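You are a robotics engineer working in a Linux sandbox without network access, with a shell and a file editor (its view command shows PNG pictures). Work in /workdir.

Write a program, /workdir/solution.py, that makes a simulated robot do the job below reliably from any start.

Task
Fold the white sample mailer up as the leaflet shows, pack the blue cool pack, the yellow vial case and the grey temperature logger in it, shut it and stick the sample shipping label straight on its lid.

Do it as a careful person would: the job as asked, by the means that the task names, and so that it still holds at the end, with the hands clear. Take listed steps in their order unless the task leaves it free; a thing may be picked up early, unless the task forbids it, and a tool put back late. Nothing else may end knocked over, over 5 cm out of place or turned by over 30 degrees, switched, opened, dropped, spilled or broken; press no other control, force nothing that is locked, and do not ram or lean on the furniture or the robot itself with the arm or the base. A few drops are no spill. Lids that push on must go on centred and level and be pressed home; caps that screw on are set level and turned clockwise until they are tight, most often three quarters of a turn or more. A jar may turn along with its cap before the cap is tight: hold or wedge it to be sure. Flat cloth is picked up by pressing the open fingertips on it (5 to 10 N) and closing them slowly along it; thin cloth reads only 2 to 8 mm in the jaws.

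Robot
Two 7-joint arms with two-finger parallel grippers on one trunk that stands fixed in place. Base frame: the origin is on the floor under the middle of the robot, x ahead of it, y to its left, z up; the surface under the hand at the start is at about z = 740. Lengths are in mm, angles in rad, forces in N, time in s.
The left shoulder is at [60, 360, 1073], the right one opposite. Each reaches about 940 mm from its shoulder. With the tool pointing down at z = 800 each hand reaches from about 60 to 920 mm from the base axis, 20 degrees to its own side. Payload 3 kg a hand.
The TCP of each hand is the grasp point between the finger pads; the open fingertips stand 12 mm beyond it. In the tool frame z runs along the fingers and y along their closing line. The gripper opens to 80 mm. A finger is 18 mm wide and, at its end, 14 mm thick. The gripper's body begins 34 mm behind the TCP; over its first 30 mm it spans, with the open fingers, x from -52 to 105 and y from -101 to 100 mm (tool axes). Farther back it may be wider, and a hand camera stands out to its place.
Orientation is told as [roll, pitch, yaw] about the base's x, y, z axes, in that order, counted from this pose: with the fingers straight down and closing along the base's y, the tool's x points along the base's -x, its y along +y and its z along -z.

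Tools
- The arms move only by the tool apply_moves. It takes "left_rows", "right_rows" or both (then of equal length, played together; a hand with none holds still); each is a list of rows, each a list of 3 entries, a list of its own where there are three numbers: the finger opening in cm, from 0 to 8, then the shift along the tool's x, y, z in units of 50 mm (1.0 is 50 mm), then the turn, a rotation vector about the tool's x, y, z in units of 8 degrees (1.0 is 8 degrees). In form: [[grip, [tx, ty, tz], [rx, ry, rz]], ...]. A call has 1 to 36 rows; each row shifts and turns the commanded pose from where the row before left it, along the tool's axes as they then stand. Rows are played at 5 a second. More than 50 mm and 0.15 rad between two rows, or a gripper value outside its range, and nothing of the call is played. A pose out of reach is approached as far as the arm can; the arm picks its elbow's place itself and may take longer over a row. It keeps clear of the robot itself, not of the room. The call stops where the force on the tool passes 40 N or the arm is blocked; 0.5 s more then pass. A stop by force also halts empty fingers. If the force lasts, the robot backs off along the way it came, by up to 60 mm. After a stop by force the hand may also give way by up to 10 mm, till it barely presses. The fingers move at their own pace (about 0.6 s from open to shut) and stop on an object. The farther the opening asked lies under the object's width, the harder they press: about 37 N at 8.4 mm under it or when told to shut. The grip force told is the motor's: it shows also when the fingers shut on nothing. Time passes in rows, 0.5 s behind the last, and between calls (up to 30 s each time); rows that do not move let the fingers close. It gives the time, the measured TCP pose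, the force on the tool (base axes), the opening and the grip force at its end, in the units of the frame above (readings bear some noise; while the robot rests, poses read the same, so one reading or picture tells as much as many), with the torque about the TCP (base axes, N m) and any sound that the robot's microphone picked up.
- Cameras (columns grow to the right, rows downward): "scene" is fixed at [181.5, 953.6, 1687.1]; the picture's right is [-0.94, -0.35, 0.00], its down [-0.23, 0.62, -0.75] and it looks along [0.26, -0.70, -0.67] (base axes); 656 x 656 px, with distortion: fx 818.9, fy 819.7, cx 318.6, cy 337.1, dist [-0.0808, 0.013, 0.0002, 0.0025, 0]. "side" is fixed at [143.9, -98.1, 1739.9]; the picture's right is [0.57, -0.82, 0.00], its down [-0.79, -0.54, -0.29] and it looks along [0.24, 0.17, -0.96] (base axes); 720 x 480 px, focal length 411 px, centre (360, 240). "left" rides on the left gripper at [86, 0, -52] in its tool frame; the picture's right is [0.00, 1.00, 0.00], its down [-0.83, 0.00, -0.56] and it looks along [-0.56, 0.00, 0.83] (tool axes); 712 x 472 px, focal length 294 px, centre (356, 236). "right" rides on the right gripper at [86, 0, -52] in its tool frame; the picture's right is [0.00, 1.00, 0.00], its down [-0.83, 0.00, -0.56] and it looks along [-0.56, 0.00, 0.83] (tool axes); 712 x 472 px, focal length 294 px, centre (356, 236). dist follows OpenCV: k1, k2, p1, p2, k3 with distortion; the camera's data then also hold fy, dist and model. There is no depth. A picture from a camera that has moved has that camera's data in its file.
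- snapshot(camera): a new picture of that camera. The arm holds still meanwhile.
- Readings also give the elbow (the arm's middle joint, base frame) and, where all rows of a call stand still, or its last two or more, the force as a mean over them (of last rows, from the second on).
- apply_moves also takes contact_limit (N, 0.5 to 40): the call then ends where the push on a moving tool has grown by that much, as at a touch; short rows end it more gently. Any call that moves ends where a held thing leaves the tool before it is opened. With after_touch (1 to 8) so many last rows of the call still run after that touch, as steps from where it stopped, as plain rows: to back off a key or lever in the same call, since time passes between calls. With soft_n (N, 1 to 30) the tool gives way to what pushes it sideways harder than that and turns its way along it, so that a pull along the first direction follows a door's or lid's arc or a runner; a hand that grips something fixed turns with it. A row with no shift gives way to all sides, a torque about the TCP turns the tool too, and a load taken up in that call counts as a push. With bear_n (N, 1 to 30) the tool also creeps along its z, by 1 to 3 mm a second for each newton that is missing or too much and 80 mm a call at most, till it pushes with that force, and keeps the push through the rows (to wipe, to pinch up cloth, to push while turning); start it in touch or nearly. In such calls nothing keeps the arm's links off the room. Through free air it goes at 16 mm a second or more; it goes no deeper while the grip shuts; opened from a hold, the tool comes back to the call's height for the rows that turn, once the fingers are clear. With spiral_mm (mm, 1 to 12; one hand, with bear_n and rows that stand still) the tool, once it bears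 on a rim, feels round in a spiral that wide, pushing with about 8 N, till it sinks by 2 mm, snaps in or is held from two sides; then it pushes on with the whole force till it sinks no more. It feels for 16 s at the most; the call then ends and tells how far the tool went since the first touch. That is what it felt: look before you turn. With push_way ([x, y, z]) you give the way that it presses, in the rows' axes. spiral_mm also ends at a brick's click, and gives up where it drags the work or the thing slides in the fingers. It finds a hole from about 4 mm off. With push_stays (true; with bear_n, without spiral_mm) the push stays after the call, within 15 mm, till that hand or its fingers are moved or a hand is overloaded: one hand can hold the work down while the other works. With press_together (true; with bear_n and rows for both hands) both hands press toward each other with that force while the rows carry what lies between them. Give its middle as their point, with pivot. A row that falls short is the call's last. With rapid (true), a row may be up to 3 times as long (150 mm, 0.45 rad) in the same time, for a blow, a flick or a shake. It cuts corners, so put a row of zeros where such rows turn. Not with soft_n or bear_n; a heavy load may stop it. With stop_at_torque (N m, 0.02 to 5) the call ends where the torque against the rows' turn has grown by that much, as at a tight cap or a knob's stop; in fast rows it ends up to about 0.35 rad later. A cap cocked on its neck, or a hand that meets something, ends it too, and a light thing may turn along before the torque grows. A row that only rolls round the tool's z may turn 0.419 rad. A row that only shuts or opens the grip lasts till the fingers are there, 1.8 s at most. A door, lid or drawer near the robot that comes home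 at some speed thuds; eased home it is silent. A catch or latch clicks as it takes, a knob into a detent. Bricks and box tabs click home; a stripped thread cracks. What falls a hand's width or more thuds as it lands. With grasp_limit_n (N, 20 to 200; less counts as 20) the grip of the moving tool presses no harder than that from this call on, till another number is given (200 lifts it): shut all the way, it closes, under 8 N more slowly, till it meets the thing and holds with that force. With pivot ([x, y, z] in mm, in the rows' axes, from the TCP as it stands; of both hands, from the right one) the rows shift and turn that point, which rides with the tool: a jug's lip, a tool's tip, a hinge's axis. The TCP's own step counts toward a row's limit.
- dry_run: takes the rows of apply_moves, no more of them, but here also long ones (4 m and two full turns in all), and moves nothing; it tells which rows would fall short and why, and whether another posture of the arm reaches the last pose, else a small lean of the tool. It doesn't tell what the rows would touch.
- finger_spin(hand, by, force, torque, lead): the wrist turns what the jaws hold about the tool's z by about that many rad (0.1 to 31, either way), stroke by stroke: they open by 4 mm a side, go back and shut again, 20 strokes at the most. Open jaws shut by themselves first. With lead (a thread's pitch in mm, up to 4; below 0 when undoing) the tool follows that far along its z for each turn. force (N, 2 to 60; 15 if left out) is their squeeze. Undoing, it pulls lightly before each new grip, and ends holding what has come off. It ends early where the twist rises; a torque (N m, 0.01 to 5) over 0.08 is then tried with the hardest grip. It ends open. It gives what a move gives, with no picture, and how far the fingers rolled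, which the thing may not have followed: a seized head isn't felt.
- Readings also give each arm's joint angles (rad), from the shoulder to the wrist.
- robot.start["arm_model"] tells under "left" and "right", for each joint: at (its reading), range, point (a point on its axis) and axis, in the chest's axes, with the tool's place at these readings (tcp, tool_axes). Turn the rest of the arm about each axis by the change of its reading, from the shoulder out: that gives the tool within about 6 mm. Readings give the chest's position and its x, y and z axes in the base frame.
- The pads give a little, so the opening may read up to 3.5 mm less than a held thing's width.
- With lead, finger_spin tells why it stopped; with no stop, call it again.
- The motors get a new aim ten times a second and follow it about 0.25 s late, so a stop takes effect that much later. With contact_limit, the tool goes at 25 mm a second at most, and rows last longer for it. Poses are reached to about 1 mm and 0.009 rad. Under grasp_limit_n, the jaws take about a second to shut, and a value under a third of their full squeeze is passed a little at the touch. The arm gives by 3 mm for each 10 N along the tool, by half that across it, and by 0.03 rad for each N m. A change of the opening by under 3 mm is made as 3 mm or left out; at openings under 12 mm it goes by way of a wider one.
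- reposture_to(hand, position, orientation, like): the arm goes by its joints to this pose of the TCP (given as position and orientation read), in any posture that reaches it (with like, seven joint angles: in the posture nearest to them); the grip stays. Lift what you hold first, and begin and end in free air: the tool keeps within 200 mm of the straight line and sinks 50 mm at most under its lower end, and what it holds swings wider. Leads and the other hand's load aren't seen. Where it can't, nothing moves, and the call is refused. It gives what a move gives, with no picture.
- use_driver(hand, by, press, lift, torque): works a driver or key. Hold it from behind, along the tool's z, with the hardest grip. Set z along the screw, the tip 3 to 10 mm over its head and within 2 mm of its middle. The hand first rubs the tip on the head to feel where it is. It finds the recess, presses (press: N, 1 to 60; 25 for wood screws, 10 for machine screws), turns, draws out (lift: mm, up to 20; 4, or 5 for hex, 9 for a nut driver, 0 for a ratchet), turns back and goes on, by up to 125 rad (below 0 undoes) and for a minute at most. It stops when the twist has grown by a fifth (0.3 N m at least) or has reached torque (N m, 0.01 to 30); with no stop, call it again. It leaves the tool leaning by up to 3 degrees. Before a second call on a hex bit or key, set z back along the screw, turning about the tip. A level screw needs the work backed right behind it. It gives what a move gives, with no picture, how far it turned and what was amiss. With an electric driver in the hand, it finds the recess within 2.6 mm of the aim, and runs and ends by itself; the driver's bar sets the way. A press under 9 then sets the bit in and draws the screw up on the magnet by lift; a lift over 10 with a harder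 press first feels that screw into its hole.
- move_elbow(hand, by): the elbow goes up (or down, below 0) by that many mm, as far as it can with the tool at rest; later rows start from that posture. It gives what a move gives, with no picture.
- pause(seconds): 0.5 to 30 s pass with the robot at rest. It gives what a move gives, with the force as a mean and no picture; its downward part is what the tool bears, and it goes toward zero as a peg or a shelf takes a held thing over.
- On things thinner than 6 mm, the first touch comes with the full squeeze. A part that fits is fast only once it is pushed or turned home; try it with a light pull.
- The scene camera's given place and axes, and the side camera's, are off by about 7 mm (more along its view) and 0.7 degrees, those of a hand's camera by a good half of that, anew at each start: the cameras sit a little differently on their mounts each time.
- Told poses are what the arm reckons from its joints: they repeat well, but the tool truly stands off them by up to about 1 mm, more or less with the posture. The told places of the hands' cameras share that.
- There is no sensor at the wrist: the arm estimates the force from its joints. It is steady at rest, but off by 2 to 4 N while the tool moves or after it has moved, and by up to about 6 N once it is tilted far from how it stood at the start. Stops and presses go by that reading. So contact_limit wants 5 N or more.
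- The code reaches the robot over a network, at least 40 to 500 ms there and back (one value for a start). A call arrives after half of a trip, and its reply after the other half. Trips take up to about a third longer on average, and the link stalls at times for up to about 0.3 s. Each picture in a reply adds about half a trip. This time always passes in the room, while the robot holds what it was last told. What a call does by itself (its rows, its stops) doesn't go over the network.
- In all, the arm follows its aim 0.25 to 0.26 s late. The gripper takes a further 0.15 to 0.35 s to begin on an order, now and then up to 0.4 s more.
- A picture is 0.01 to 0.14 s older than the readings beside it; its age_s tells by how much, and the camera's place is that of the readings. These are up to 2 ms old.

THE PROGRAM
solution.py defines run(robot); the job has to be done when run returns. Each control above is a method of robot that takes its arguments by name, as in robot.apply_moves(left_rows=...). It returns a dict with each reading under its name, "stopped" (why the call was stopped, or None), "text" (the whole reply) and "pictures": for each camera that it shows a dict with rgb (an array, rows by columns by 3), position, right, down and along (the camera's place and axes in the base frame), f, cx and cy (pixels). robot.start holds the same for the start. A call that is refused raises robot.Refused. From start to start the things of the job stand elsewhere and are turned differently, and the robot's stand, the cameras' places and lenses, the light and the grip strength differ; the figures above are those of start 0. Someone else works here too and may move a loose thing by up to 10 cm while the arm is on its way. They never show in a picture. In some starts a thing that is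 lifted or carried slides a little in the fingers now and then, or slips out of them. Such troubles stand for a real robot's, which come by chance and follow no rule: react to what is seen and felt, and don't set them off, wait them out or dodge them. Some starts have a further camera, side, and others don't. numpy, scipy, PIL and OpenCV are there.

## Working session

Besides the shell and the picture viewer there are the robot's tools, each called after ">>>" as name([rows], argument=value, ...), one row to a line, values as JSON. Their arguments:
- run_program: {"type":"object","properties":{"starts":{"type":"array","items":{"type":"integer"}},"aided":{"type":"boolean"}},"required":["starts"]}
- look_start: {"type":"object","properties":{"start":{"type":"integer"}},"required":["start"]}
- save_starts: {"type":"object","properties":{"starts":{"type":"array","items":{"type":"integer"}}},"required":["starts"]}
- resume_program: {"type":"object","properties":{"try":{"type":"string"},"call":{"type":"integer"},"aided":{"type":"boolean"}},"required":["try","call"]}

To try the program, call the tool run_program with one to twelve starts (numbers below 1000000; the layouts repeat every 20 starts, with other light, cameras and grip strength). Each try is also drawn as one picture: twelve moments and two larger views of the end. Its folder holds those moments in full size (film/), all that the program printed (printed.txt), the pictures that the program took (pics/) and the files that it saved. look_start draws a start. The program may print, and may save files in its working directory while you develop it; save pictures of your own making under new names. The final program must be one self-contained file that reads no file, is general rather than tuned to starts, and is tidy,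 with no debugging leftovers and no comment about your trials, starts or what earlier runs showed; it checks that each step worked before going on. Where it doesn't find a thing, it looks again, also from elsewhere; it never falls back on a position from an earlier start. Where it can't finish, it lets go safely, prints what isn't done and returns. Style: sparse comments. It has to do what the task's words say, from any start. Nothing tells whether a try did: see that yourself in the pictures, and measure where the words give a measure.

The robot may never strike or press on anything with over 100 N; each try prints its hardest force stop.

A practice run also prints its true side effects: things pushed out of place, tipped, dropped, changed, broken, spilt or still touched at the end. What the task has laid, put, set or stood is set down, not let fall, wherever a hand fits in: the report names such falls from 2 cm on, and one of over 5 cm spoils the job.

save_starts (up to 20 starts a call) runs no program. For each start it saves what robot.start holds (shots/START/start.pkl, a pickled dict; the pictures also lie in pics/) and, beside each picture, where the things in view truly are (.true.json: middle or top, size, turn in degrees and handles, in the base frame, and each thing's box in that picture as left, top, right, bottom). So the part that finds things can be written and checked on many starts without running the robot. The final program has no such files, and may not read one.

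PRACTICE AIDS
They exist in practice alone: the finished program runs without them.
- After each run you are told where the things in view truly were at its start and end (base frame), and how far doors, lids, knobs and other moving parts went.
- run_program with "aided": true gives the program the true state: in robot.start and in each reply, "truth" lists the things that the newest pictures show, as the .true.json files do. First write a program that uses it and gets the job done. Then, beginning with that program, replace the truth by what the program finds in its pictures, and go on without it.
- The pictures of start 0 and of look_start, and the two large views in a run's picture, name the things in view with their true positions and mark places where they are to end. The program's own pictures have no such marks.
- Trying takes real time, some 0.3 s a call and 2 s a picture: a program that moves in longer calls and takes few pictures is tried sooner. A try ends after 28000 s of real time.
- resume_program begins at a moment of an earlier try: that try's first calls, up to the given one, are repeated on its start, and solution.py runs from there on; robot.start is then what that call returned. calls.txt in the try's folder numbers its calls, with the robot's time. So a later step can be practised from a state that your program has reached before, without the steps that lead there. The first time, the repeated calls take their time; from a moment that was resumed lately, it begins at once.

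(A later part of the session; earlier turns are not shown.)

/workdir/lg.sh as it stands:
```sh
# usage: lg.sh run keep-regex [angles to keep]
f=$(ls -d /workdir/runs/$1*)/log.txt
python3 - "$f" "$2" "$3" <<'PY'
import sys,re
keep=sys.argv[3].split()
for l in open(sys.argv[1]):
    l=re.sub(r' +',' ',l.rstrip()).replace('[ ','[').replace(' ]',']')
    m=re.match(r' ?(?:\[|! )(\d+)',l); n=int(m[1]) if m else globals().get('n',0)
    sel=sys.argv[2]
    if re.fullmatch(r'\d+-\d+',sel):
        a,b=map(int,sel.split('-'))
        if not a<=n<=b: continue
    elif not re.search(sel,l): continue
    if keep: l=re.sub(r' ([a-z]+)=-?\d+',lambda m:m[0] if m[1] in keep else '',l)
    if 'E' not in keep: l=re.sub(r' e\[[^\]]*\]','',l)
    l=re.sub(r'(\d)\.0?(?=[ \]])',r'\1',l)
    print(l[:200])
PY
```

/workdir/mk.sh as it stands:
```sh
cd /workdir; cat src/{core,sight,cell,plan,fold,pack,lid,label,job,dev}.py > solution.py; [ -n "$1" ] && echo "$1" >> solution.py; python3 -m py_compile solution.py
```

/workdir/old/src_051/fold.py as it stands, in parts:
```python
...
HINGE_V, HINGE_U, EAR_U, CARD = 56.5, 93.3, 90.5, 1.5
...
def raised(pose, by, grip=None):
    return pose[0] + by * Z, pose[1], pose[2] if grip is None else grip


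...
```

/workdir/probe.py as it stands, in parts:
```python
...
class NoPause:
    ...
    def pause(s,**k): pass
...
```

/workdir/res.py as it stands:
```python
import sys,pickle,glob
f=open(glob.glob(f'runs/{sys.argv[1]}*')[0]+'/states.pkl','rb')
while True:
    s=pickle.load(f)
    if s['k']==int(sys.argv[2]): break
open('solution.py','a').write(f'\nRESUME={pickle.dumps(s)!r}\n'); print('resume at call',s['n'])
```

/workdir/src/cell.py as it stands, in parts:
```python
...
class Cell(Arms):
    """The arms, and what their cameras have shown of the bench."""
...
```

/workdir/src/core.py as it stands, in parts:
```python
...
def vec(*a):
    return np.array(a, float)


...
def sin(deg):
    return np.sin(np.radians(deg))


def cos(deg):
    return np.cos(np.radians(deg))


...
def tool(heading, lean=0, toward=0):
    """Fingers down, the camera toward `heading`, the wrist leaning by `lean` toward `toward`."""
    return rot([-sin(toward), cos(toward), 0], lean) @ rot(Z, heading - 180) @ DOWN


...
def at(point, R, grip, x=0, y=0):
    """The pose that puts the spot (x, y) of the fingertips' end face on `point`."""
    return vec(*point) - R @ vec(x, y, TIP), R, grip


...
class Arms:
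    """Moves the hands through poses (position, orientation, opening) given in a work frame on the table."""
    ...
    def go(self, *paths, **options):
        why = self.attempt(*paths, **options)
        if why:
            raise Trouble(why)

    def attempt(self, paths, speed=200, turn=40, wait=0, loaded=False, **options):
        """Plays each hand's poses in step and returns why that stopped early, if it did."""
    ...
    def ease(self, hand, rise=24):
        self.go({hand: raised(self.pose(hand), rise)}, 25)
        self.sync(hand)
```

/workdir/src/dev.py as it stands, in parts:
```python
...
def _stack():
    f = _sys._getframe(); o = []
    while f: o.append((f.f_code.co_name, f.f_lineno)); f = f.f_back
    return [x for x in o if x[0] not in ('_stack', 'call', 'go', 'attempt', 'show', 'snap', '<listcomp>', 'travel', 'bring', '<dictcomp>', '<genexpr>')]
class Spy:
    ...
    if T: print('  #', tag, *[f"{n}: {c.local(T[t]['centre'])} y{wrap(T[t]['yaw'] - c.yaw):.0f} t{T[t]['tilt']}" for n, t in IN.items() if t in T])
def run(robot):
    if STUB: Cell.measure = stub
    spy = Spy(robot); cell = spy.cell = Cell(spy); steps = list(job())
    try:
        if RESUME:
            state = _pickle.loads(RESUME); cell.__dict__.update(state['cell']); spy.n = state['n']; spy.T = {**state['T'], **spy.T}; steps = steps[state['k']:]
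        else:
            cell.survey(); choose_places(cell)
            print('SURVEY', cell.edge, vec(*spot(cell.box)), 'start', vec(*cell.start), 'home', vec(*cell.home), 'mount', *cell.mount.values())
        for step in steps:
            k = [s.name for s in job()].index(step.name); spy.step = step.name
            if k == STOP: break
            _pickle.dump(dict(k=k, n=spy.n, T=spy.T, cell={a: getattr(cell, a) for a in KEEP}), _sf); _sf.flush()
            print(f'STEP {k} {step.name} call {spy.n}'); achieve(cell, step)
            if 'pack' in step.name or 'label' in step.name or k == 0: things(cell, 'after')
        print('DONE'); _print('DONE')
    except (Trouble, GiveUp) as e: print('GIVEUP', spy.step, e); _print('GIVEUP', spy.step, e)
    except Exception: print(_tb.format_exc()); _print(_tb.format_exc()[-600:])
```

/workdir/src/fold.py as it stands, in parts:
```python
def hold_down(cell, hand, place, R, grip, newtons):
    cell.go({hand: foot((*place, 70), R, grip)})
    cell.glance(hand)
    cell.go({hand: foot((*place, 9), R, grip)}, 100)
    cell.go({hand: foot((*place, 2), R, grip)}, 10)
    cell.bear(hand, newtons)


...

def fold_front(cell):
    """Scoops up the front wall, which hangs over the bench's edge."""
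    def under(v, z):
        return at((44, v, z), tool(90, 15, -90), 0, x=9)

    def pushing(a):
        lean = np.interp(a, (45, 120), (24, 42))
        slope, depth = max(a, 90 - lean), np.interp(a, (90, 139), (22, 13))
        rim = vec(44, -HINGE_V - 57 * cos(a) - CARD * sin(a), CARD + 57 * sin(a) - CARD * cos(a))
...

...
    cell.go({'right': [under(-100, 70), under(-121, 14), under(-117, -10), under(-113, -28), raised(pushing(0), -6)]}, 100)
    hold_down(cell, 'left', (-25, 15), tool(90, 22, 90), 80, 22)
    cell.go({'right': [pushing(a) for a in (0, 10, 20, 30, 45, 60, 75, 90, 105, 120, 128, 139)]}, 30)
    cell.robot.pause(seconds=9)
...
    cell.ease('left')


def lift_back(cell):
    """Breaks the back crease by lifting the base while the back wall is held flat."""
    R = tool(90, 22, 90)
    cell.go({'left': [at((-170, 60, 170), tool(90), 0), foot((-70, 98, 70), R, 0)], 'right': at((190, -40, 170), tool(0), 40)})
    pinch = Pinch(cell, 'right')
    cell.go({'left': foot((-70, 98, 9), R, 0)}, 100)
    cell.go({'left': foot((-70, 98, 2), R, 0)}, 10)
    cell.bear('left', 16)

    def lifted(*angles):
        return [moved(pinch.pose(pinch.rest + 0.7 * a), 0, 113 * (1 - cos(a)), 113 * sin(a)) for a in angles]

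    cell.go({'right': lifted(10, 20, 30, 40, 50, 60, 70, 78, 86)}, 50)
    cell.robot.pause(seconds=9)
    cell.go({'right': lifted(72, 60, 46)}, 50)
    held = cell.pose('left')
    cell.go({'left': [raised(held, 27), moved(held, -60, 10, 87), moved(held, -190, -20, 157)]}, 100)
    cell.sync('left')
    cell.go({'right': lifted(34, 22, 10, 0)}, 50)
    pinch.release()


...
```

>>> run_program(starts=[7,0,3,11], aided=true)

```text
start 7: the program ran to its end; ended at 126 s after 76 calls; force stops 0; side effects: none; picture: runs/055_start7/film.png
truly, at the start (base frame, mm): white sample mailer middle [423.0, -65.0, 741.0], turned -65.0 degrees; blue cool pack middle [331.0, 261.0, 748.0], turned 144.0 degrees; white sample mailer inside top [427.0, -63.0, 743.0], turned -65.0 degrees; yellow vial case middle [623.0, 226.0, 749.0], turned -119.0 degrees; grey temperature logger middle [459.0, -360.0, 748.0], turned 134.0 degrees; sample shipping label middle [585.0, -297.0, 815.0], turned -121.0 degrees; label feeder middle [622.0, -319.0, 777.0], turned -121.0 degrees; white sample mailer right inner wall middle [503.0, -233.0, 741.0], turned to 0.0 degrees (shut 90.0, open 0.0); white sample mailer right wall top middle [490.0, -205.0, 741.0], turned to 0.0 degrees (shut 90.0, open 0.0); white sample mailer right outer wall middle [476.0, -176.0, 741.0], turned to -0.0 degrees (shut 90.0, open 0.0); white sample mailer right back ear middle [549.0, -132.0, 741.0], turned to 0.0 degrees (shut 90.0, open 0.0); white sample mailer right front ear middle [397.0, -205.0, 741.0], turned to -0.0 degrees (shut 90.0, open 0.0); white sample mailer right lid wing middle [622.0, -85.0, 741.0], turned to 0.0 degrees (shut 90.0, open 0.0); white sample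 mailer left lid wing middle [533.0, 101.0, 741.0], turned to 0.0 degrees (shut 90.0, open 0.0); mailer leaflet middle [794.0, -6.0, 873.0], turned -91.0 degrees; white sample mailer tuck flap middle [649.0, 42.0, 741.0], turned to -0.0 degrees (shut 90.0, open 0.0)
truly, at the end (base frame, mm): white sample mailer middle [423.0, -65.0, 741.0], turned -65.0 degrees; blue cool pack middle [374.0, 381.0, 748.0], turned 144.0 degrees; white sample mailer inside top [427.0, -63.0, 743.0], turned -65.0 degrees; yellow vial case middle [570.0, 303.0, 749.0], turned -121.0 degrees; grey temperature logger middle [459.0, -360.0, 748.0], turned 134.0 degrees; sample shipping label middle [585.0, -297.0, 815.0], turned -121.0 degrees; white sample mailer right front ear middle [397.0, -205.0, 741.0], turned to -0.0 degrees (shut 90.0, open 0.0); white sample mailer left outer wall middle [371.0, 46.0, 741.0], turned to -0.0 degrees (shut 90.0, open 0.0); white sample mailer left wall top middle [357.0, 75.0, 741.0], turned to 0.0 degrees (shut 90.0, open 0.0); white sample mailer left back ear middle [450.0, 75.0, 741.0], turned to 0.0 degrees (shut 90.0, open 0.0); white sample mailer left inner wall middle [343.0, 104.0, 741.0], turned to 0.0 degrees (shut 90.0, open 0.0); white sample mailer right outer wall middle [476.0, -176.0, 741.0], turned to -0.0 degrees (shut 90.0, open 0.0); white sample mailer right wall top middle [490.0, -205.0, 741.0], turned to 0.0 degrees (shut 90.0, open 0.0); white sample mailer right inner wall middle [503.0, -233.0, 741.0], turned to 0.0 degrees (shut 90.0, open 0.0); white sample mailer front wall middle [346.0, -101.0, 741.0], turned to 0.0 degrees (shut 90.0, open 0.0); white sample mailer left front ear middle [298.0, 3.0, 741.0], turned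 to -0.0 degrees (shut 90.0, open 0.0)
truly, parts that move: white sample mailer right inner wall turns from 90 (shut) to 0 (open) degrees: 0 at the start, 0 to 0 on the way, 0 at the end; white sample mailer right wall top turns from 90 (shut) to 0 (open) degrees: 0 at the start, 0 to 0 on the way, 0 at the end; white sample mailer right outer wall turns from 90 (shut) to 0 (open) degrees: -0 at the start, -0 to -0 on the way, -0 at the end; white sample mailer right back ear turns from 90 (shut) to 0 (open) degrees: 0 at the start, 0 to 0 on the way, 0 at the end; white sample mailer right front ear turns from 90 (shut) to 0 (open) degrees: -0 at the start, -0 to -0 on the way, -0 at the end; white sample mailer right lid wing turns from 90 (shut) to 0 (open) degrees: 0 at the start, 0 to 0 on the way, 0 at the end; white sample mailer left lid wing turns from 90 (shut) to 0 (open) degrees: 0 at the start, 0 to 0 on the way, 0 at the end; white sample mailer tuck flap turns from 90 (shut) to 0 (open) degrees: -0 at the start, -0 to -0 on the way, -0 at the end
GIVEUP placing the blank it failed 4 times

start 0: the program ran to its end; ended at 447 s after 187 calls; force stops 0; side effects: none; picture: runs/055_start0/film.png
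truly, at the start (base frame, mm): white sample mailer middle [464.0, 91.0, 741.0], turned 158.0 degrees; blue cool pack middle [446.0, 342.0, 748.0], turned -174.0 degrees; white sample mailer inside top [462.0, 88.0, 743.0], turned 158.0 degrees; yellow vial case middle [625.0, 240.0, 749.0], turned 18.0 degrees; grey temperature logger middle [388.0, -285.0, 748.0], turned -81.0 degrees; sample shipping label middle [551.0, -265.0, 815.0], turned -123.0 degrees; white sample mailer right front ear middle [389.0, 212.0, 741.0], turned to -0.0 degrees (shut 90.0, open 0.0); white sample mailer front wall middle [496.0, 170.0, 741.0], turned to 0.0 degrees (shut 90.0, open 0.0); label feeder middle [587.0, -289.0, 777.0], turned -123.0 degrees; white sample mailer left lid wing middle [496.0, -105.0, 741.0], turned to 0.0 degrees (shut 90.0, open 0.0); white sample mailer right outer wall middle [350.0, 137.0, 741.0], turned to -0.0 degrees (shut 90.0, open 0.0); white sample mailer left back ear middle [539.0, -30.0, 741.0], turned to 0.0 degrees (shut 90.0, open 0.0); white sample mailer right wall top middle [320.0, 149.0, 741.0], turned to -0.0 degrees (shut 90.0, open 0.0); white sample mailer right inner wall middle [291.0, 161.0, 741.0], turned to -0.0 degrees (shut 90.0, open 0.0); white sample mailer left front ear middle [602.0, 127.0, 741.0], turned to -0.0 degrees (shut 90.0, open 0.0); white sample mailer left inner wall middle [637.0, 22.0, 741.0], turned to 0.0 degrees (shut 90.0, open 0.0)
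truly, at the end (base frame, mm): white sample mailer middle [466.0, 112.0, 741.0], turned -91.0 degrees; blue cool pack middle [443.0, 399.0, 748.0], turned -174.0 degrees; white sample mailer inside top [470.0, 112.0, 743.0], turned -91.0 degrees; yellow vial case middle [625.0, 399.0, 749.0], turned 17.0 degrees; grey temperature logger middle [388.0, -285.0, 748.0], turned -81.0 degrees; sample shipping label middle [551.0, -265.0, 815.0], turned -123.0 degrees; white sample mailer left lid wing middle [558.0, 214.0, 850.0], turned to 1.4 degrees (shut 90.0, open 0.0); white sample mailer right lid wing middle [556.0, 8.0, 850.0], turned to 1.3 degrees (shut 90.0, open 0.0); white sample mailer left front ear middle [428.0, 205.0, 774.0], turned to 84.0 degrees (shut 90.0, open 0.0); white sample mailer right inner wall middle [464.0, -67.0, 777.0], turned to 1.2 degrees (shut 90.0, open 0.0); white sample mailer left back ear middle [508.0, 203.0, 776.0], turned to 86.8 degrees (shut 90.0, open 0.0); white sample mailer right wall top middle [464.0, -38.0, 764.0], turned to 1.1 degrees (shut 90.0, open 0.0); white sample mailer right front ear middle [426.0, 20.0, 774.0], turned to 84.9 degrees (shut 90.0, open 0.0); white sample mailer tuck flap middle [582.0, 111.0, 925.0], turned to -0.0 degrees (shut 90.0, open 0.0); white sample mailer right back ear middle [506.0, 19.0, 776.0], turned to 84.8 degrees (shut 90.0, open 0.0); white sample mailer lid middle [557.0, 111.0, 849.0], turned to 0.5 degrees (shut 90.0, open 0.0)
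truly, parts that move: white sample mailer right front ear turns from 90 (shut) to 0 (open) degrees: -0 at the start, -0 to 145.7 on the way, 84.9 at the end; white sample mailer front wall turns from 90 (shut) to 0 (open) degrees: 0 at the start, 0 to 130.9 on the way, 76.1 at the end; white sample mailer left lid wing turns from 90 (shut) to 0 (open) degrees: 0 at the start, 0 to 5.2 on the way, 1.4 at the end; white sample mailer right outer wall turns from 90 (shut) to 0 (open) degrees: -0 at the start, -0 to 0.1 on the way, 0.1 at the end; white sample mailer left back ear turns from 90 (shut) to 0 (open) degrees: 0 at the start, -1.9 to 146.7 on the way, 86.8 at the end; white sample mailer right wall top turns from 90 (shut) to 0 (open) degrees: -0 at the start, -0.2 to 1.1 on the way, 1.1 at the end; white sample mailer right inner wall turns from 90 (shut) to 0 (open) degrees: -0 at the start, -0 to 1.2 on the way, 1.2 at the end; white sample mailer left front ear turns from 90 (shut) to 0 (open) degrees: -0 at the start, -0 to 143.2 on the way, 84 at the end
GIVEUP creasing the right wall out of reach

start 3: the program ran to its end; ended at 387 s after 156 calls; force stops 4, the hardest at 40 N; side effects: none; picture: runs/055_start3/film.png
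truly, at the start (base frame, mm): white sample mailer middle [574.0, -62.0, 741.0], turned -72.0 degrees; blue cool pack middle [537.0, 258.0, 748.0], turned -130.0 degrees; white sample mailer inside top [578.0, -61.0, 743.0], turned -72.0 degrees; yellow vial case middle [781.0, 265.0, 749.0], turned 170.0 degrees; grey temperature logger middle [543.0, -330.0, 748.0], turned -169.0 degrees; sample shipping label middle [709.0, -341.0, 815.0], turned -67.0 degrees; white sample mailer left lid wing middle [703.0, 90.0, 741.0], turned to 0.0 degrees (shut 90.0, open 0.0); white sample mailer left back ear middle [618.0, 74.0, 741.0], turned to 0.0 degrees (shut 90.0, open 0.0); white sample mailer right front ear middle [531.0, -197.0, 741.0], turned to -0.0 degrees (shut 90.0, open 0.0); white sample mailer left inner wall middle [515.0, 115.0, 741.0], turned to 0.0 degrees (shut 90.0, open 0.0); white sample mailer left wall top middle [525.0, 85.0, 741.0], turned to 0.0 degrees (shut 90.0, open 0.0); white sample mailer right inner wall middle [633.0, -239.0, 741.0], turned to 0.0 degrees (shut 90.0, open 0.0); white sample mailer right wall top middle [623.0, -209.0, 741.0], turned to 0.0 degrees (shut 90.0, open 0.0); white sample mailer right outer wall middle [613.0, -178.0, 741.0], turned to -0.0 degrees (shut 90.0, open 0.0); white sample mailer left outer wall middle [536.0, 54.0, 741.0], turned to -0.0 degrees (shut 90.0, open 0.0); white sample mailer lid middle [735.0, -8.0, 741.0], turned to -0.0 degrees (shut 90.0, open 0.0)
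truly, at the end (base frame, mm): white sample mailer middle [583.0, 69.0, 742.0], turned -88.0 degrees; blue cool pack middle [534.0, 377.0, 748.0], turned -130.0 degrees; white sample mailer inside top [587.0, 69.0, 743.0], turned -88.0 degrees; yellow vial case middle [775.0, 360.0, 749.0], turned 170.0 degrees; grey temperature logger middle [543.0, -330.0, 748.0], turned -169.0 degrees; sample shipping label middle [709.0, -341.0, 815.0], turned -67.0 degrees; white sample mailer right front ear middle [525.0, -48.0, 768.0], turned to 0.0 degrees (shut 90.0, open 0.0); white sample mailer left front ear middle [515.0, 181.0, 768.0], turned to 0.0 degrees (shut 90.0, open 0.0); white sample mailer right wall top middle [589.0, -86.0, 742.0], turned to -0.2 degrees (shut 90.0, open 0.0); white sample mailer right outer wall middle [588.0, -53.0, 742.0], turned to 0.0 degrees (shut 90.0, open 0.0); white sample mailer right inner wall middle [591.0, -117.0, 742.0], turned to 0.2 degrees (shut 90.0, open 0.0); white sample mailer left wall top middle [576.0, 224.0, 742.0], turned to -0.2 degrees (shut 90.0, open 0.0); white sample mailer left outer wall middle [578.0, 191.0, 742.0], turned to 0.2 degrees (shut 90.0, open 0.0); white sample mailer left inner wall middle [575.0, 256.0, 742.0], turned to -0.1 degrees (shut 90.0, open 0.0); white sample mailer right back ear middle [669.0, -42.0, 753.0], turned to -0.0 degrees (shut 90.0, open 0.0); white sample mailer left back ear middle [660.0, 187.0, 753.0], turned to 0.1 degrees (shut 90.0, open 0.0)
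truly, parts that move: white sample mailer left lid wing turns from 90 (shut) to 0 (open) degrees: 0 at the start, 0 to 0.7 on the way, 0.6 at the end; white sample mailer left back ear turns from 90 (shut) to 0 (open) degrees: 0 at the start, 0 to 0.2 on the way, 0.1 at the end; white sample mailer right front ear turns from 90 (shut) to 0 (open) degrees: -0 at the start, -0 to -0 on the way, 0 at the end; white sample mailer left inner wall turns from 90 (shut) to 0 (open) degrees: 0 at the start, -0.1 to 0 on the way, -0.1 at the end; white sample mailer left wall top turns from 90 (shut) to 0 (open) degrees: 0 at the start, -0.2 to 0 on the way, -0.2 at the end; white sample mailer right inner wall turns from 90 (shut) to 0 (open) degrees: 0 at the start, 0 to 0.2 on the way, 0.2 at the end; white sample mailer right wall top turns from 90 (shut) to 0 (open) degrees: 0 at the start, -0.2 to 0 on the way, -0.2 at the end; white sample mailer right outer wall turns from 90 (shut) to 0 (open) degrees: -0 at the start, -0 to 0.1 on the way, 0 at the end
GIVEUP folding the back wall it failed 4 times

start 11: the program ran to its end; ended at 268 s after 143 calls; force stops 4, the hardest at 48 N; side effects: none; picture: runs/055_start11/film.png
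truly, at the start (base frame, mm): white sample mailer middle [461.0, -40.0, 741.0], turned -95.0 degrees; blue cool pack middle [453.0, 276.0, 748.0], turned -2.0 degrees; white sample mailer inside top [465.0, -40.0, 743.0], turned -95.0 degrees; yellow vial case middle [680.0, 150.0, 749.0], turned -160.0 degrees; grey temperature logger middle [466.0, -414.0, 748.0], turned 57.0 degrees; sample shipping label middle [649.0, -354.0, 815.0], turned -106.0 degrees; white sample mailer left back ear middle [553.0, 68.0, 741.0], turned to 0.0 degrees (shut 90.0, open 0.0); white sample mailer left lid wing middle [639.0, 50.0, 741.0], turned to 0.0 degrees (shut 90.0, open 0.0); white sample mailer left inner wall middle [475.0, 146.0, 741.0], turned to 0.0 degrees (shut 90.0, open 0.0); white sample mailer left wall top middle [473.0, 115.0, 741.0], turned to 0.0 degrees (shut 90.0, open 0.0); white sample mailer left outer wall middle [470.0, 82.0, 741.0], turned to -0.0 degrees (shut 90.0, open 0.0); label feeder middle [690.0, -366.0, 777.0], turned -106.0 degrees; white sample mailer right inner wall middle [446.0, -226.0, 741.0], turned to 0.0 degrees (shut 90.0, open 0.0); white sample mailer right wall top middle [448.0, -194.0, 741.0], turned to 0.0 degrees (shut 90.0, open 0.0); white sample mailer right back ear middle [535.0, -161.0, 741.0], turned to 0.0 degrees (shut 90.0, open 0.0); white sample mailer lid middle [630.0, -53.0, 741.0], turned to -0.0 degrees (shut 90.0, open 0.0)
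truly, at the end (base frame, mm): white sample mailer middle [467.0, 28.0, 742.0], turned -89.0 degrees; blue cool pack middle [459.0, 320.0, 748.0], turned -2.0 degrees; white sample mailer inside top [471.0, 28.0, 743.0], turned -89.0 degrees; yellow vial case middle [677.0, 320.0, 749.0], turned -159.0 degrees; grey temperature logger middle [466.0, -414.0, 748.0], turned 57.0 degrees; sample shipping label middle [649.0, -354.0, 815.0], turned -106.0 degrees; white sample mailer left wall top middle [466.0, 182.0, 742.0], turned to 0.0 degrees (shut 90.0, open 0.0); white sample mailer left outer wall middle [466.0, 150.0, 742.0], turned to 0.3 degrees (shut 90.0, open 0.0); white sample mailer left front ear middle [383.0, 141.0, 749.0], turned to -0.0 degrees (shut 90.0, open 0.0); white sample mailer left inner wall middle [465.0, 214.0, 742.0], turned to -0.0 degrees (shut 90.0, open 0.0); white sample mailer right outer wall middle [469.0, -95.0, 742.0], turned to 0.0 degrees (shut 90.0, open 0.0); white sample mailer right wall top middle [469.0, -127.0, 742.0], turned to 0.0 degrees (shut 90.0, open 0.0); white sample mailer right front ear middle [386.0, -88.0, 749.0], turned to -0.0 degrees (shut 90.0, open 0.0); white sample mailer right inner wall middle [469.0, -159.0, 742.0], turned to 0.0 degrees (shut 90.0, open 0.0); white sample mailer left back ear middle [550.0, 143.0, 742.0], turned to 0.0 degrees (shut 90.0, open 0.0); white sample mailer right back ear middle [553.0, -86.0, 742.0], turned to 0.0 degrees (shut 90.0, open 0.0)
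truly, parts that move: white sample mailer left back ear turns from 90 (shut) to 0 (open) degrees: 0 at the start, 0 to 0 on the way, 0 at the end; white sample mailer left lid wing turns from 90 (shut) to 0 (open) degrees: 0 at the start, 0 to 0 on the way, 0 at the end; white sample mailer left inner wall turns from 90 (shut) to 0 (open) degrees: 0 at the start, 0 to 0 on the way, -0 at the end; white sample mailer left wall top turns from 90 (shut) to 0 (open) degrees: 0 at the start, 0 to 0 on the way, 0 at the end; white sample mailer left outer wall turns from 90 (shut) to 0 (open) degrees: -0 at the start, -0 to 0.5 on the way, 0.3 at the end; white sample mailer right inner wall turns from 90 (shut) to 0 (open) degrees: 0 at the start, 0 to 0 on the way, 0 at the end; white sample mailer right wall top turns from 90 (shut) to 0 (open) degrees: 0 at the start, 0 to 0 on the way, 0 at the end; white sample mailer right back ear turns from 90 (shut) to 0 (open) degrees: 0 at the start, 0 to 0.1 on the way, 0 at the end
GIVEUP folding the front wall it failed 4 times
```

```bash
cd /workdir; for d in runs/055_*; do echo "== $d"; grep -E "^(STEP|  =|  #|  !|  dry|GIVEUP|DONE|SURVEY|[a-zA-Z])" $d/log.txt | sed 's/  */ /g' | cut -c1-170 | head -70; done
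```

```text
== runs/055_start0
SURVEY 301.54884133153143 [464.2 91.8 158. ] start [394.5 115. -90. ] home [466.5 115. -90. ] mount [-1. -2.4 0.9 0.1 0.1 -0. ] [ 0.2 -2. -0.8 0.1 -0. 0.4]
STEP 0 placing the blank call 17
 = box [464. 91. 158.] 
 = box [ 466. 114. -178.] 
 = box [ 466. 114. -178.] 
 = box [399. 116. -91.] 
 # after cool pack: [-283.7 39.1 8. ] y-83 t0 vial case: [-286.9 221. 9. ] y108 t0 logger: [401.1 -4. 8. ] y10 t0 label: [378.3 158.6 75. ] y-32 t0
STEP 1 folding the front wall call 72
 = box [402. 114. -90.] front=77
STEP 2 creasing the back wall call 86
 = box [402. 114. -90.] front=77 back=39
STEP 3 folding the back wall call 105
 = box [400. 113. -90.] back=78 lid=1 tuck=-0
STEP 4 folding the left ears call 120
 = box [467. 115. -90.] front=77
 = box [466. 115. -90.] front=77 back=73 left back ear=87 left front ear=84
STEP 5 folding the right ears call 154
 = box [466. 116. -90.] front=76 back=73 right back ear=86 right front ear=86
STEP 6 creasing the right wall call 175
 ! 187 left hand OOR: row 13 (row 13: joint 5, 6 at its end (1 is at the shoulder); short by 10.0 mm and 0.035 rad)
GIVEUP creasing the right wall out of reach
== runs/055_start11
SURVEY 350.7919685980463 [460.4 -39.3 -94.4] start [443.8 25. -90. ] home [515.8 25. -90. ] mount [-0.9 0.9 4.4 -0.1 -0.3 0.4] [-1.2 3.1 -1.1 -0.1 0. -0.3]
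STEP 0 placing the blank call 17
 = box [461. -40. -95.] 
 = box [449. 26. -92.] 
 = box [449. 26. -92.] 
 = box [445. 24. -90.] 
 # after cool pack: [-296. 14. 8.] y88 t0 vial case: [-296. 232. 9.] y-69 t0 logger: [438. 21. 8.] y147 t0 label: [378. 204. 75.] y-16 t0
STEP 1 folding the front wall call 71
 ! 79 stopped in row 12 (left hand): the force on the tool passed its limit at 40 N 
folding the front wall: stopped in row 12 (left hand): the force on the tool passed its limit at 40 N (the readings are from after the stop); the commanded pose is now th
 = box [465. 29. -89.] front=17
 ! 97 stopped in row 4 (right hand): the force on the tool passed its limit at 48 N 
folding the front wall: stopped in row 4 (right hand): the force on the tool passed its limit at 48 N (the readings are from after the stop); the commanded pose is now th
 = box [465. 28. -89.] front=17
 ! 115 stopped in row 4 (right hand): the force on the tool passed its limit at 46 N 
folding the front wall: stopped in row 4 (right hand): the force on the tool passed its limit at 46 N (the readings are from after the stop); the commanded pose is now th
 = box [466. 28. -89.] front=17
 ! 133 stopped in row 6 (right hand): the force on the tool passed its limit at 42 N 
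folding the front wall: stopped in row 6 (right hand): the force on the tool passed its limit at 42 N (the readings are from after the stop); the commanded pose is now th
 = box [467. 28. -89.] front=17
GIVEUP folding the front wall it failed 4 times
== runs/055_start3
SURVEY 449.87116843951947 [573.9 -62.5 -71.5] start [542.9 70. -90. ] home [542.9 70. -90. ] mount [-3.2 0.4 4. 0. 0. 0.3] [ 1.3 -0.5 -1.1 0.1 -0.1 -0.2]
STEP 0 placing the blank call 17
 = box [574. -62. -72.] 
 = box [543. 69. -89.] 
 # after cool pack: [-308.1 -3.6 8. ] y-41 t0 vial case: [-286.9 237. 9. ] y-101 t0 logger: [398.9 -7. 8. ] y-80 t0 label: [412.8 158.8 75. ] y22 t0
STEP 1 folding the front wall call 56
 = box [545. 68. -88.] front=77
STEP 2 creasing the back wall call 70
 ! 79 right hand OOR: row 20 (row 20: the arm would meet the other arm; short by 3.0 mm and 0.017 rad)
creasing the back wall: out of reach
 = box [587. 70. -88.] front=77 back=24
STEP 3 folding the back wall call 88
 ! 95 stopped in row 26 (left hand): the force on the tool passed its limit at 40 N 
folding the back wall: stopped in row 26 (left hand): the force on the tool passed its limit at 40 N (the readings are from after the stop); the commanded pose is now the
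 = box [582. 70. -87.] back=24 lid=-0 tuck=0
 ! 112 stopped in row 27 (left hand): the force on the tool passed its limit at 40 N 
folding the back wall: stopped in row 27 (left hand): the force on the tool passed its limit at 40 N (the readings are from after the stop); the commanded pose is now the
 = box [583. 69. -87.] back=24 lid=-0 tuck=0
 ! 129 stopped in row 27 (left hand): the force on the tool passed its limit at 40 N 
folding the back wall: stopped in row 27 (left hand): the force on the tool passed its limit at 40 N (the readings are from after the stop); the commanded pose is now the
 = box [583. 69. -87.] back=24 lid=-0 tuck=0
 ! 146 stopped in row 27 (left hand): the force on the tool passed its limit at 40 N 
folding the back wall: stopped in row 27 (left hand): the force on the tool passed its limit at 40 N (the readings are from after the stop); the commanded pose is now the
 = box [583. 69. -88.] back=24 lid=-0 tuck=0
GIVEUP folding the back wall it failed 4 times
== runs/055_start7
SURVEY 251.8485848941046 [424. -65.7 -64.6] start [344.8 75. -90. ] home [416.8 75. -90. ] mount [-1.8 0.8 0.4 -0.2 -0. 0.1] [-1. 2. 11.4 0.1 0.3 -0.2]
STEP 0 placing the blank call 17
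placing the blank: the fingers missed the vial case
 = box [423. -65. -65.] 
placing the blank: the vial case is not where it was
 = box [423. -65. -65.] 
placing the blank: the vial case is not where it was
 = box [423. -65. -65.] 
placing the blank: the vial case is not where it was
 = box [423. -65. -65.] 
GIVEUP placing the blank it failed 4 times
```

```bash
cd /workdir && ./lg.sh 055_start11 72-82 "fw bw E"; echo; ./lg.sh 055_start0 73-86 "fw bw"; echo; ./lg.sh 055_start3 57-84 "fw bw"; echo; ./lg.sh 055_start7 30-46 "fw"
```

```text
[72 fold_front:793] l[-169.5 29.8 183.6] e[0.5 -0.2 1.3] F[1 0 0] g80 r[200.2 -20 182.9] e[0.2 -0 0.6] F[3 0 0] g0 | box [0 0 2] y0 t0
[73 fold_front:794] r[44.8 -117.5 -18.5] e[0.8 0.3 0] F[4 0 -2] g0 | box [0 1 2] y0 t0
[74 hold_down:739] l[-24.9 18.8 85.1] e[0.1 -0.8 0.3] F[-2 2 2] g80 | box [0 1 2] y0 t0
[76 hold_down:741] l[-24 20.4 24.9] e[1 0.8 1.1] F[2 0 1] g80 | box [0 1 2] y0 t0
[77 hold_down:742] l[-24.1 20.1 17.5] e[0.9 0.5 0.7] F[1 0 0] g80 | box [0 1 2] y0 t0
[78 bear:223] l[-23.8 20.9 17.1] e[1.2 1.3 0.3] F[-3 -5 23] g80 | box [0 2 1] y0 t0
 ! 79 stopped in row 12 (left hand): the force on the tool passed its limit at 40 N
[79 fold_front:796] r[45.4 -103.7 29.2] e[1.4 -64.5 -5.4] F[4 -1 1] g0 | box [1 10 5] y1 t3 bw=3 fw=26
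[80 bear:223] l[-23 25.5 16.9] e[0.2 0 -2.5] F[-4 -5 22] g80 | box [1 10 1] y1 t0 fw=33
folding the front wall: stopped in row 12 (left hand): the force on the tool passed its limit at 40 N (the readings are from after the stop); the commanded pose is now the measured one
[81 retreat:612] l[-23 25.5 16.9] e[0 0 0] F[-3 -5 22] g80 | box [1 10 1] y1 t0 fw=33
[82 retreat:613] l[-23.8 46.2 77.7] e[-0.6 -0.8 -7.2] F[-1 0 2] g80 | box [0 15 7] y1 t4 bw=2 fw=19

[73 fold_front:793] l[-171 29.7 182.3] F[0 0 0] g80 r[200.2 -19.2 182.9] F[-1 -1 1] g0 | box [0 0 2] y0 t0
[74 fold_front:794] r[45.1 -118 -18.4] F[-1 0 -1] g0 | box [0 0 2] y0 t0
[75 hold_down:739] l[-26 18.9 83.6] F[0 -2 0] g80 | box [0 0 2] y0 t0
[77 hold_down:741] l[-24.5 20 24] F[-1 -1 -1] g80 | box [0 0 2] y0 t0
[78 hold_down:742] l[-24.8 20.3 17.7] F[1 -2 1] g80 | box [0 0 1] y0 t0
[79 bear:223] l[-24.8 20.3 17.2] F[-3 -7 23] g80 | box [0 0 1] y0 t0
[80 fold_front:796] l[-24.1 22.9 17.2] F[0 -1 21] g80 r[43.6 -41.9 35.9] F[-1 -4 -2] g0 | box [1.9 4 1] y2 t0 fw=130
[81 fold_front:797] l[-24.1 23 17.2] F[0 -1 21] g80 | box [1.9 4 1] y2 t0 fw=131
[82 fold_front:798] l[-24 23 17.2] F[0 -1 21] g80 r[129.9 -92.3 122.3] F[-1 0 -1] g0 | box [1.9 4 1] y2 t0 fw=77
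[83 ease:227] l[-25.1 20 33.7] F[0 -2 1] g80 | box [1.9 3 2] y1 t0 fw=77
[84 look:597] l[-138.6 -20.1 212.1] F[1 1 0] g80 r[137.8 -21.4 212] F[0 -1 2] g80 | box [2.4 -23 2] y1 t0
 = box [402 114 -90]
STEP 2 creasing the back wall call 86

[57 fold_front:793] l[-169.8 29.1 182.6] F[2 -1 1] g80 r[201.5 -20.2 182.1] F[1 0 2] g0 | box [0 0 2] y0 t0
[58 fold_front:794] r[44.6 -118.5 -18.4] F[-2 0 3] g0 | box [0 0 2] y0 t0
[59 hold_down:739] l[-25.6 18.1 85.2] F[1 -2 0] g80 | box [0 0 2] y0 t0
[61 hold_down:741] l[-24.4 19.2 24] F[0 0 0] g80 | box [0 0 2] y0 t0
[62 hold_down:742] l[-23.9 20.2 17.2] F[-1 -1 3] g80 | box [0 0 1] y0 t0
[63 bear:223] l[-23.9 20.2 16.8] F[-4 -6 21] g80 | box [0 0 1] y0 t0
[64 fold_front:796] l[-22.7 24.1 17] F[0 0 20] g79 r[44.1 -41.8 35.7] F[0 -3 5] g0 | box [1.1 5 1] y1 t0 fw=130
[65 fold_front:797] l[-22.7 24.1 17] F[-1 -1 22] g79 | box [1.1 5 1] y1 t0 fw=130
[66 fold_front:798] l[-22.7 24.1 17] F[-2 -2 22] g79 r[130.8 -94.4 122.4] F[0 -1 3] g0 | box [1.1 5 1] y1 t0 fw=77
[67 ease:227] l[-24.1 20.3 30.8] F[1 -2 0] g80 | box [1 2 2] y1 t0 fw=77
[68 look:597] l[-139.6 -21.2 211.5] F[1 -1 0] g80 r[140.1 -22.4 211.5] F[1 -1 2] g80 | box [1 2 2] y1 t0 fw=77
 = box [545 68 -88]
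STEP 2 creasing the back wall call 70
[71 lift_back:805] l[-70.2 102.4 84.5] F[1 0 0] g0 r[191.1 -41.4 182.5] F[-1 1 1] g40 | box [0 0 2] y0 t0
[72 __init__:758] r[59.3 -78.9 137.2] F[1 1 1] g40 | box [0 0 2] y0 t0 fw=77
[74 __init__:760] r[57.7 -67.4 46] F[1 -1 2] g40 | box [0 0 2] y0 t0 fw=77
[75 __init__:761] r[57.9 -67.5 46.1] F[1 -1 2] g3 | box [-1 -1 2] y0 t0 fw=77
[76 lift_back:807] l[-70.4 101.5 23.7] F[1 -1 2] g0 | box [-1 -1 2] y0 t0 fw=77
[77 lift_back:808] l[-70.8 101.7 17.1] F[1 -2 4] g0 | box [-1 -1 2] y0 t0 fw=77
[78 bear:223] l[-70.3 102.6 16.9] F[-1 -6 17] g0 | box [-1 0 2] y0 t0 fw=76
 ! 79 right hand OOR: row 20 (row 20: the arm would meet the other arm; short by 3 mm and 0.017 rad)
[79 lift_back:814] l[-70.5 104.4 17.3] F[0 -1 16] g0 r[59.6 33.4 143] F[5 -3 3] g3 | box [0.2 33 55] y1 t62 bw=58 fw=62
creasing the back wall: out of reach
[80 retreat:612] l[-74 105.2 17.6] F[-7 -1 17] g15 | box [1.2 35 54] y1 t61 bw=58 fw=63
[81 retreat:613] l[-71 125.2 78.1] F[1 -2 -2] g16 | box [-0.3 50 63] y0 t45 bw=37 fw=78
[82 retreat:614] l[-70.4 125.4 213.4] F[1 -1 -1] g16 | box [-0.3 50 63] y0 t44 bw=36 fw=79
[83 retreat:612] r[57.7 35 141.9] F[1 0 -1] g19 | box [-0.5 42 25] y0 t25 bw=24 fw=77
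[84 retreat:613] r[84.6 63.2 199.5] F[3 1 2] g19 | box [-0.5 42 25] y0 t25 bw=24 fw=77

[31 clear_of_box:1018] r[329.3 -40.1 272.6] F[-2 1 -1] g80 | box [-0.7 -1 1] y25 t0
[32 take:994] l[0.7 -0.5 239.6] F[1 -1 0] g80 | box [350.8 -37 1] y53.7 t0
[33 take:995] l[0.3 0.1 119.6] F[0 0 0] g80 | box [350.8 -37 1] y53.7 t0
[35 take:1002] l[-0.3 -0.3 54] F[0 0 0] g80 | box [351.8 -36.6 1] y53.6 t0
[36 take:1003] l[-0.1 -0.6 18.1] F[0 1 -1] g80 | box [351.8 -36.6 1] y53.6 t0
[37 take:1004] l[-0 -0.8 18.7] F[0 1 -2] g0 | box [351.8 -36.6 1] y53.6 t0
placing the blank: the fingers missed the vial case
[38 retreat:612] l[-0 -0.8 18.7] F[0 1 -2] g16 | box [351.8 -36.6 1] y53.6 t0
[39 retreat:613] l[0.2 -0.4 90.5] F[1 0 -2] g16 | box [351.8 -36.6 1] y53.6 t0
[40 retreat:614] l[0.1 -0.5 219.3] F[1 1 -1] g16 | box [351.8 -36.6 1] y53.6 t0
[41 look:597] l[-138.9 -22.1 210.3] F[1 -2 -1] g80 r[138.7 -20.6 212] F[-1 0 1] g80 | box [-0.7 -2 1] y25 t0
 = box [423 -65 -65]
[45 clear_of_box:1018] r[329.2 -40.1 271.9] F[-1 -1 0] g80 | box [0 0 1] y25 t0
[46 take:994] l[0.2 -0.6 237.8] F[1 -1 -2] g80 | box [351.8 -36.6 1] y53.6 t0
```

```bash
cd /workdir && python3 - <<'EOF'
f=open('src/fold.py').read()
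a=f.index('def fold_front(cell):'); b=f.index('def lift_back(cell):')
f=f[:a]+'''def fold_front(cell):
    """Scoops up the front wall, which hangs over the bench's edge, with the fingers as flat as the trunk allows."""
    ramp, rest = np.interp(cell.edge, (250, 300), (29, 42)), cell.box['front']

    def under(v, z):
        return at((44, v, z), tool(90, 15, -90), 0, x=9)

    def pushing(a):
        lean = np.interp(a, (20, 75, 139), (ramp, 42, 55))
        slope, depth = max(a, 90 - lean), np.interp(a, (90, 139), (22, 14))
        rim = vec(44, -HINGE_V - 57 * cos(a) - CARD * sin(a), CARD + 57 * sin(a) - CARD * cos(a))
        return at(rim + depth * vec(0, cos(slope), -sin(slope)), tool(90, lean, -90), 0, x=9)

    cell.go({'right': at((200, -20, 170), tool(90), 0), 'left': at((-170, 30, 170), tool(90), 80)})
    cell.go({'right': [under(-100, 90), under(-121, 50), under(-121, 10), under(-116, -14), under(-112, -27), raised(pushing(0), -8)]}, 100)
    hold_down(cell, 'left', (-25, 5), tool(90, 22, 90), 80, 22)
    cell.go({'right': [pushing(a) for a in (0, 10, 20, 30, 45, 60, 75, 90, 105, 120, 128, 139)]}, 30)
    cell.robot.pause(seconds=9)
    cell.go({'right': [pushing(a) for a in (115, 95, 70)] + [at((130, -90, 110), tool(90, 15, -90), 0)]}, 60)
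    cell.ease('left')


'''+f[b:]
f=f.replace("ramp, rest = np.interp(cell.edge, (250, 300), (29, 42)), cell.box['front']","ramp = np.interp(cell.edge, (250, 300), (29, 42))")
open('src/fold.py','w').write(f)
f=open('src/dev.py').read()
f=f.replace("def run(robot):","""FINE = ()
def _fine(c, paths, *a, **k):
    if _stack()[1][0] in FINE and len(paths) == 1 and isinstance(next(iter(paths.values())), list):
        (h, ps), = paths.items()
        for p in ps:
            why = Arms.attempt(c, {h: p}, *a, **k)
            if why: return why
    else: return Arms.attempt(c, paths, *a, **k)
def run(robot):
    if FINE: Cell.attempt = _fine""")
f=f.replace("('_stack', 'call',","('_stack', '_fine', 'call',").replace("_stack()[1][0] in FINE","_stack()[0][0] in FINE")
open('src/dev.py','w').write(f)
EOF
bash mk.sh "FINE=('fold_front',); STOP=2; TRIES=1
_ff=fold_front
def fold_front(c): c.edge=250; _ff(c)"; python3 res.py 055_start11 1
```

```text
resume at call 71
```

>>> resume_program(try="055_start11", call=71, aided=true)

```text
start 11: the program ran to its end; ended at 173 s after 33 calls; force stops 0; side effects: none; picture: runs/056_start11/film.png
truly, at the start (base frame, mm): white sample mailer middle [461.0, -40.0, 741.0], turned -95.0 degrees; blue cool pack middle [453.0, 276.0, 748.0], turned -2.0 degrees; white sample mailer inside top [465.0, -40.0, 743.0], turned -95.0 degrees; yellow vial case middle [680.0, 150.0, 749.0], turned -160.0 degrees; grey temperature logger middle [466.0, -414.0, 748.0], turned 57.0 degrees; sample shipping label middle [649.0, -354.0, 815.0], turned -106.0 degrees; white sample mailer left back ear middle [553.0, 68.0, 741.0], turned to 0.0 degrees (shut 90.0, open 0.0); white sample mailer left lid wing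 middle [639.0, 50.0, 741.0], turned to 0.0 degrees (shut 90.0, open 0.0); white sample mailer left inner wall middle [475.0, 146.0, 741.0], turned to 0.0 degrees (shut 90.0, open 0.0); white sample mailer left wall top middle [473.0, 115.0, 741.0], turned to 0.0 degrees (shut 90.0, open 0.0); white sample mailer left outer wall middle [470.0, 82.0, 741.0], turned to -0.0 degrees (shut 90.0, open 0.0); label feeder middle [690.0, -366.0, 777.0], turned -106.0 degrees; white sample mailer right inner wall middle [446.0, -226.0, 741.0], turned to 0.0 degrees (shut 90.0, open 0.0); white sample mailer right wall top middle [448.0, -194.0, 741.0], turned to 0.0 degrees (shut 90.0, open 0.0); white sample mailer right back ear middle [535.0, -161.0, 741.0], turned to 0.0 degrees (shut 90.0, open 0.0); white sample mailer lid middle [630.0, -53.0, 741.0], turned to -0.0 degrees (shut 90.0, open 0.0)
truly, at the end (base frame, mm): white sample mailer middle [448.0, 23.0, 742.0], turned -89.0 degrees; blue cool pack middle [459.0, 320.0, 748.0], turned -2.0 degrees; white sample mailer inside top [452.0, 23.0, 743.0], turned -89.0 degrees; yellow vial case middle [677.0, 320.0, 749.0], turned -159.0 degrees; grey temperature logger middle [466.0, -414.0, 748.0], turned 57.0 degrees; sample shipping label middle [649.0, -354.0, 815.0], turned -106.0 degrees; white sample mailer right front ear middle [388.0, -93.0, 769.0], turned to -0.0 degrees (shut 90.0, open 0.0); white sample mailer left front ear middle [384.0, 137.0, 769.0], turned to -0.0 degrees (shut 90.0, open 0.0); white sample mailer left wall top middle [445.0, 178.0, 742.0], turned to 0.0 degrees (shut 90.0, open 0.0); white sample mailer left outer wall middle [446.0, 146.0, 742.0], turned to 0.0 degrees (shut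 90.0, open 0.0); white sample mailer right outer wall middle [449.0, -99.0, 742.0], turned to 0.0 degrees (shut 90.0, open 0.0); white sample mailer right wall top middle [450.0, -132.0, 742.0], turned to 0.0 degrees (shut 90.0, open 0.0); white sample mailer left inner wall middle [445.0, 210.0, 742.0], turned to 0.0 degrees (shut 90.0, open 0.0); white sample mailer right inner wall middle [450.0, -164.0, 742.0], turned to 0.0 degrees (shut 90.0, open 0.0); white sample mailer front wall middle [386.0, 22.0, 770.0], turned to 79.1 degrees (shut 90.0, open 0.0); white sample mailer left back ear middle [530.0, 139.0, 742.0], turned to 0.0 degrees (shut 90.0, open 0.0)
truly, parts that move: white sample mailer left back ear turns from 90 (shut) to 0 (open) degrees: 0 at the start, 0 to 0 on the way, 0 at the end; white sample mailer left lid wing turns from 90 (shut) to 0 (open) degrees: 0 at the start, 0 to 0 on the way, 0 at the end; white sample mailer left inner wall turns from 90 (shut) to 0 (open) degrees: 0 at the start, 0 to 0 on the way, 0 at the end; white sample mailer left wall top turns from 90 (shut) to 0 (open) degrees: 0 at the start, 0 to 0 on the way, 0 at the end; white sample mailer left outer wall turns from 90 (shut) to 0 (open) degrees: -0 at the start, -0 to -0 on the way, 0 at the end; white sample mailer right inner wall turns from 90 (shut) to 0 (open) degrees: 0 at the start, 0 to 0 on the way, 0 at the end; white sample mailer right wall top turns from 90 (shut) to 0 (open) degrees: 0 at the start, 0 to 0 on the way, 0 at the end; white sample mailer right back ear turns from 90 (shut) to 0 (open) degrees: 0 at the start, 0 to 0.1 on the way, 0 at the end
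DONE
```

```bash
cd /workdir && ./lg.sh 056 72-120 "fw bw"
```

```text
[72 fold_front:795] l[-169.7 30 183.4] F[2 0 0] g80 r[201.1 -19.8 182.8] F[2 0 -2] g0 | box [0 0 2] y0 t0
[73 fold_front:796] r[44.8 -112.3 100.1] F[4 1 2] g0 | box [0 0 2] y0 t0
[74 fold_front:796] r[44.7 -132.7 59.7] F[4 3 1] g0 | box [0 0 2] y0 t0
[75 fold_front:796] r[45.6 -132.9 19.8] F[5 0 0] g0 | box [0 0 2] y0 t0
[76 fold_front:796] r[45.1 -127.8 -3.9] F[3 -1 1] g0 | box [0 0 2] y0 t0
[77 fold_front:796] r[45.4 -123.6 -17.3] F[2 0 3] g0 | box [0 0 2] y0 t0
[78 fold_front:796] r[45 -116.8 -20.6] F[3 -1 1] g0 | box [0 0 2] y0 t0
[79 hold_down:739] l[-24.7 9.3 85.2] F[1 0 1] g80 | box [0 0 2] y0 t0
[81 hold_down:741] l[-24.7 9.9 24.7] F[0 0 1] g80 | box [0 0 2] y0 t0
[82 hold_down:742] l[-24.5 9.9 17.8] F[-1 1 2] g80 | box [0 0 2] y0 t0
[83 bear:223] l[-24.2 10.7 16.9] F[-5 -4 21] g80 | box [0 0 1] y0 t0
[84 fold_front:798] l[-24.1 10.7 16.9] F[-4 -3 21] g80 r[44.7 -118.1 -12.4] F[3 0 -1] g0 | box [0 0 1] y0 t0 fw=2
[85 fold_front:798] l[-23.7 11.3 17.2] F[-4 -3 22] g80 r[45 -116.6 -3.4] F[5 -2 -3] g0 | box [1 1 1] y0 t0 fw=10
[86 fold_front:798] l[-23.5 12.3 16.9] F[-3 0 21] g80 r[45.5 -114.7 6.2] F[1 -3 -4] g0 | box [1 2 1] y0 t0 fw=17
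[87 fold_front:798] l[-23.5 12.4 16.9] F[-3 0 21] g80 r[45 -110.8 15.9] F[4 -3 -5] g0 | box [1 2 1] y0 t0 fw=27
[88 fold_front:798] l[-23.5 12.5 16.9] F[-3 0 21] g80 r[45 -102 27.8] F[4 -5 -1] g0 | box [1 3 1] y0 t0 fw=42
[89 fold_front:798] l[-23.4 12.7 16.9] F[-2 0 21] g80 r[44.5 -91.2 34.8] F[3 -3 -2] g0 | box [1 3 1] y0 t0 fw=54
[90 fold_front:798] l[-23 13.1 17] F[-1 2 19] g80 r[44.6 -83.4 38.1] F[3 -5 -2] g0 | box [2 4 1] y1 t0 fw=66
[91 fold_front:798] l[-23 13.1 16.9] F[-3 1 24] g80 r[44.3 -75.3 39.6] F[2 -5 0] g0 | box [2 4 1] y1 t0 fw=79
[92 fold_front:798] l[-23 13.1 16.9] F[-2 1 23] g80 r[44.6 -65.4 40.8] F[2 -7 1] g0 | box [2 4 1] y1 t0 fw=95
[93 fold_front:798] l[-23 13.1 16.9] F[-2 1 23] g80 r[44.2 -54.3 39.1] F[4 -5 1] g0 | box [2 4 1] y1 t0 fw=111
[94 fold_front:798] l[-23 13.1 16.9] F[-2 1 23] g80 r[43.8 -49.6 36.6] F[1 -5 2] g0 | box [2 4 1] y1 t0 fw=119
[95 fold_front:798] l[-23 13.4 16.9] F[-2 2 22] g80 r[43.8 -42.6 32.1] F[4 -6 4] g0 | box [2 4 1] y1 t0 fw=134
[96 fold_front:799] l[-23 13.4 16.9] F[-2 2 22] g80 r[43.8 -42.4 32.1] F[3 -5 4] g0 | box [2 4 1] y1 t0 fw=134
[97 fold_front:800] l[-22.9 13.4 16.9] F[-2 2 22] g80 r[44.6 -57.1 39.6] F[2 -1 0] g0 | box [2 4 1] y1 t0 fw=107
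[98 fold_front:800] l[-22.9 13.4 16.9] F[-2 2 22] g80 r[44.7 -70.7 40.2] F[2 2 0] g0 | box [2 4 1] y1 t0 fw=86
[99 fold_front:800] l[-22.9 13.4 16.9] F[-2 1 22] g80 r[44.6 -85.4 37.8] F[3 0 0] g0 | box [2 4 1] y1 t0 fw=79
[100 fold_front:800] l[-22.9 13.4 16.9] F[-3 2 23] g80 r[130.2 -93.4 122.6] F[1 1 -2] g0 | box [2 4 1] y1 t0 fw=79
[101 ease:227] l[-24.8 9.8 32.3] F[0 -1 0] g80 | box [1 3 2] y1 t0 fw=79
[102 look:597] l[-139.2 -21.4 211.1] F[0 1 1] g80 r[139 -21.2 211.6] F[2 0 0] g80 | box [1 3 2] y1 t0 fw=79
 = box [448 23 -89]
DONE
```

```bash
cd /workdir && bash mk.sh "FINE=('fold_front',); STOP=2; TRIES=1
def fold_front(cell):
    def under(v, z):
        return at((44, v, z), tool(90, 15, -90), 0, x=9)
    def pushing(a):
        lean = 24
        slope, depth = max(a, 90 - lean), 22
        rim = vec(44, -HINGE_V - 57 * cos(a) - CARD * sin(a), CARD + 57 * sin(a) - CARD * cos(a))
        return at(rim + depth * vec(0, cos(slope), -sin(slope)), tool(90, lean, -90), 0, x=9)
    cell.go({'right': at((200, -20, 170), tool(90), 0), 'left': at((-170, 30, 170), tool(90), 80)})
    Arms.attempt(cell,{'right': [under(-100, 70), under(-121, 14), under(-117, -10), under(-113, -28), raised(pushing(0), -6)]}, 100)
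    hold_down(cell, 'left', (-25, 15), tool(90, 22, 90), 80, 22)
    cell.go({'right': [pushing(a) for a in (0, 10, 20, 30, 45, 60)]}, 30)
    raise GiveUp('end')
"; python3 res.py 055_start11 1
```

```text
resume at call 71
```

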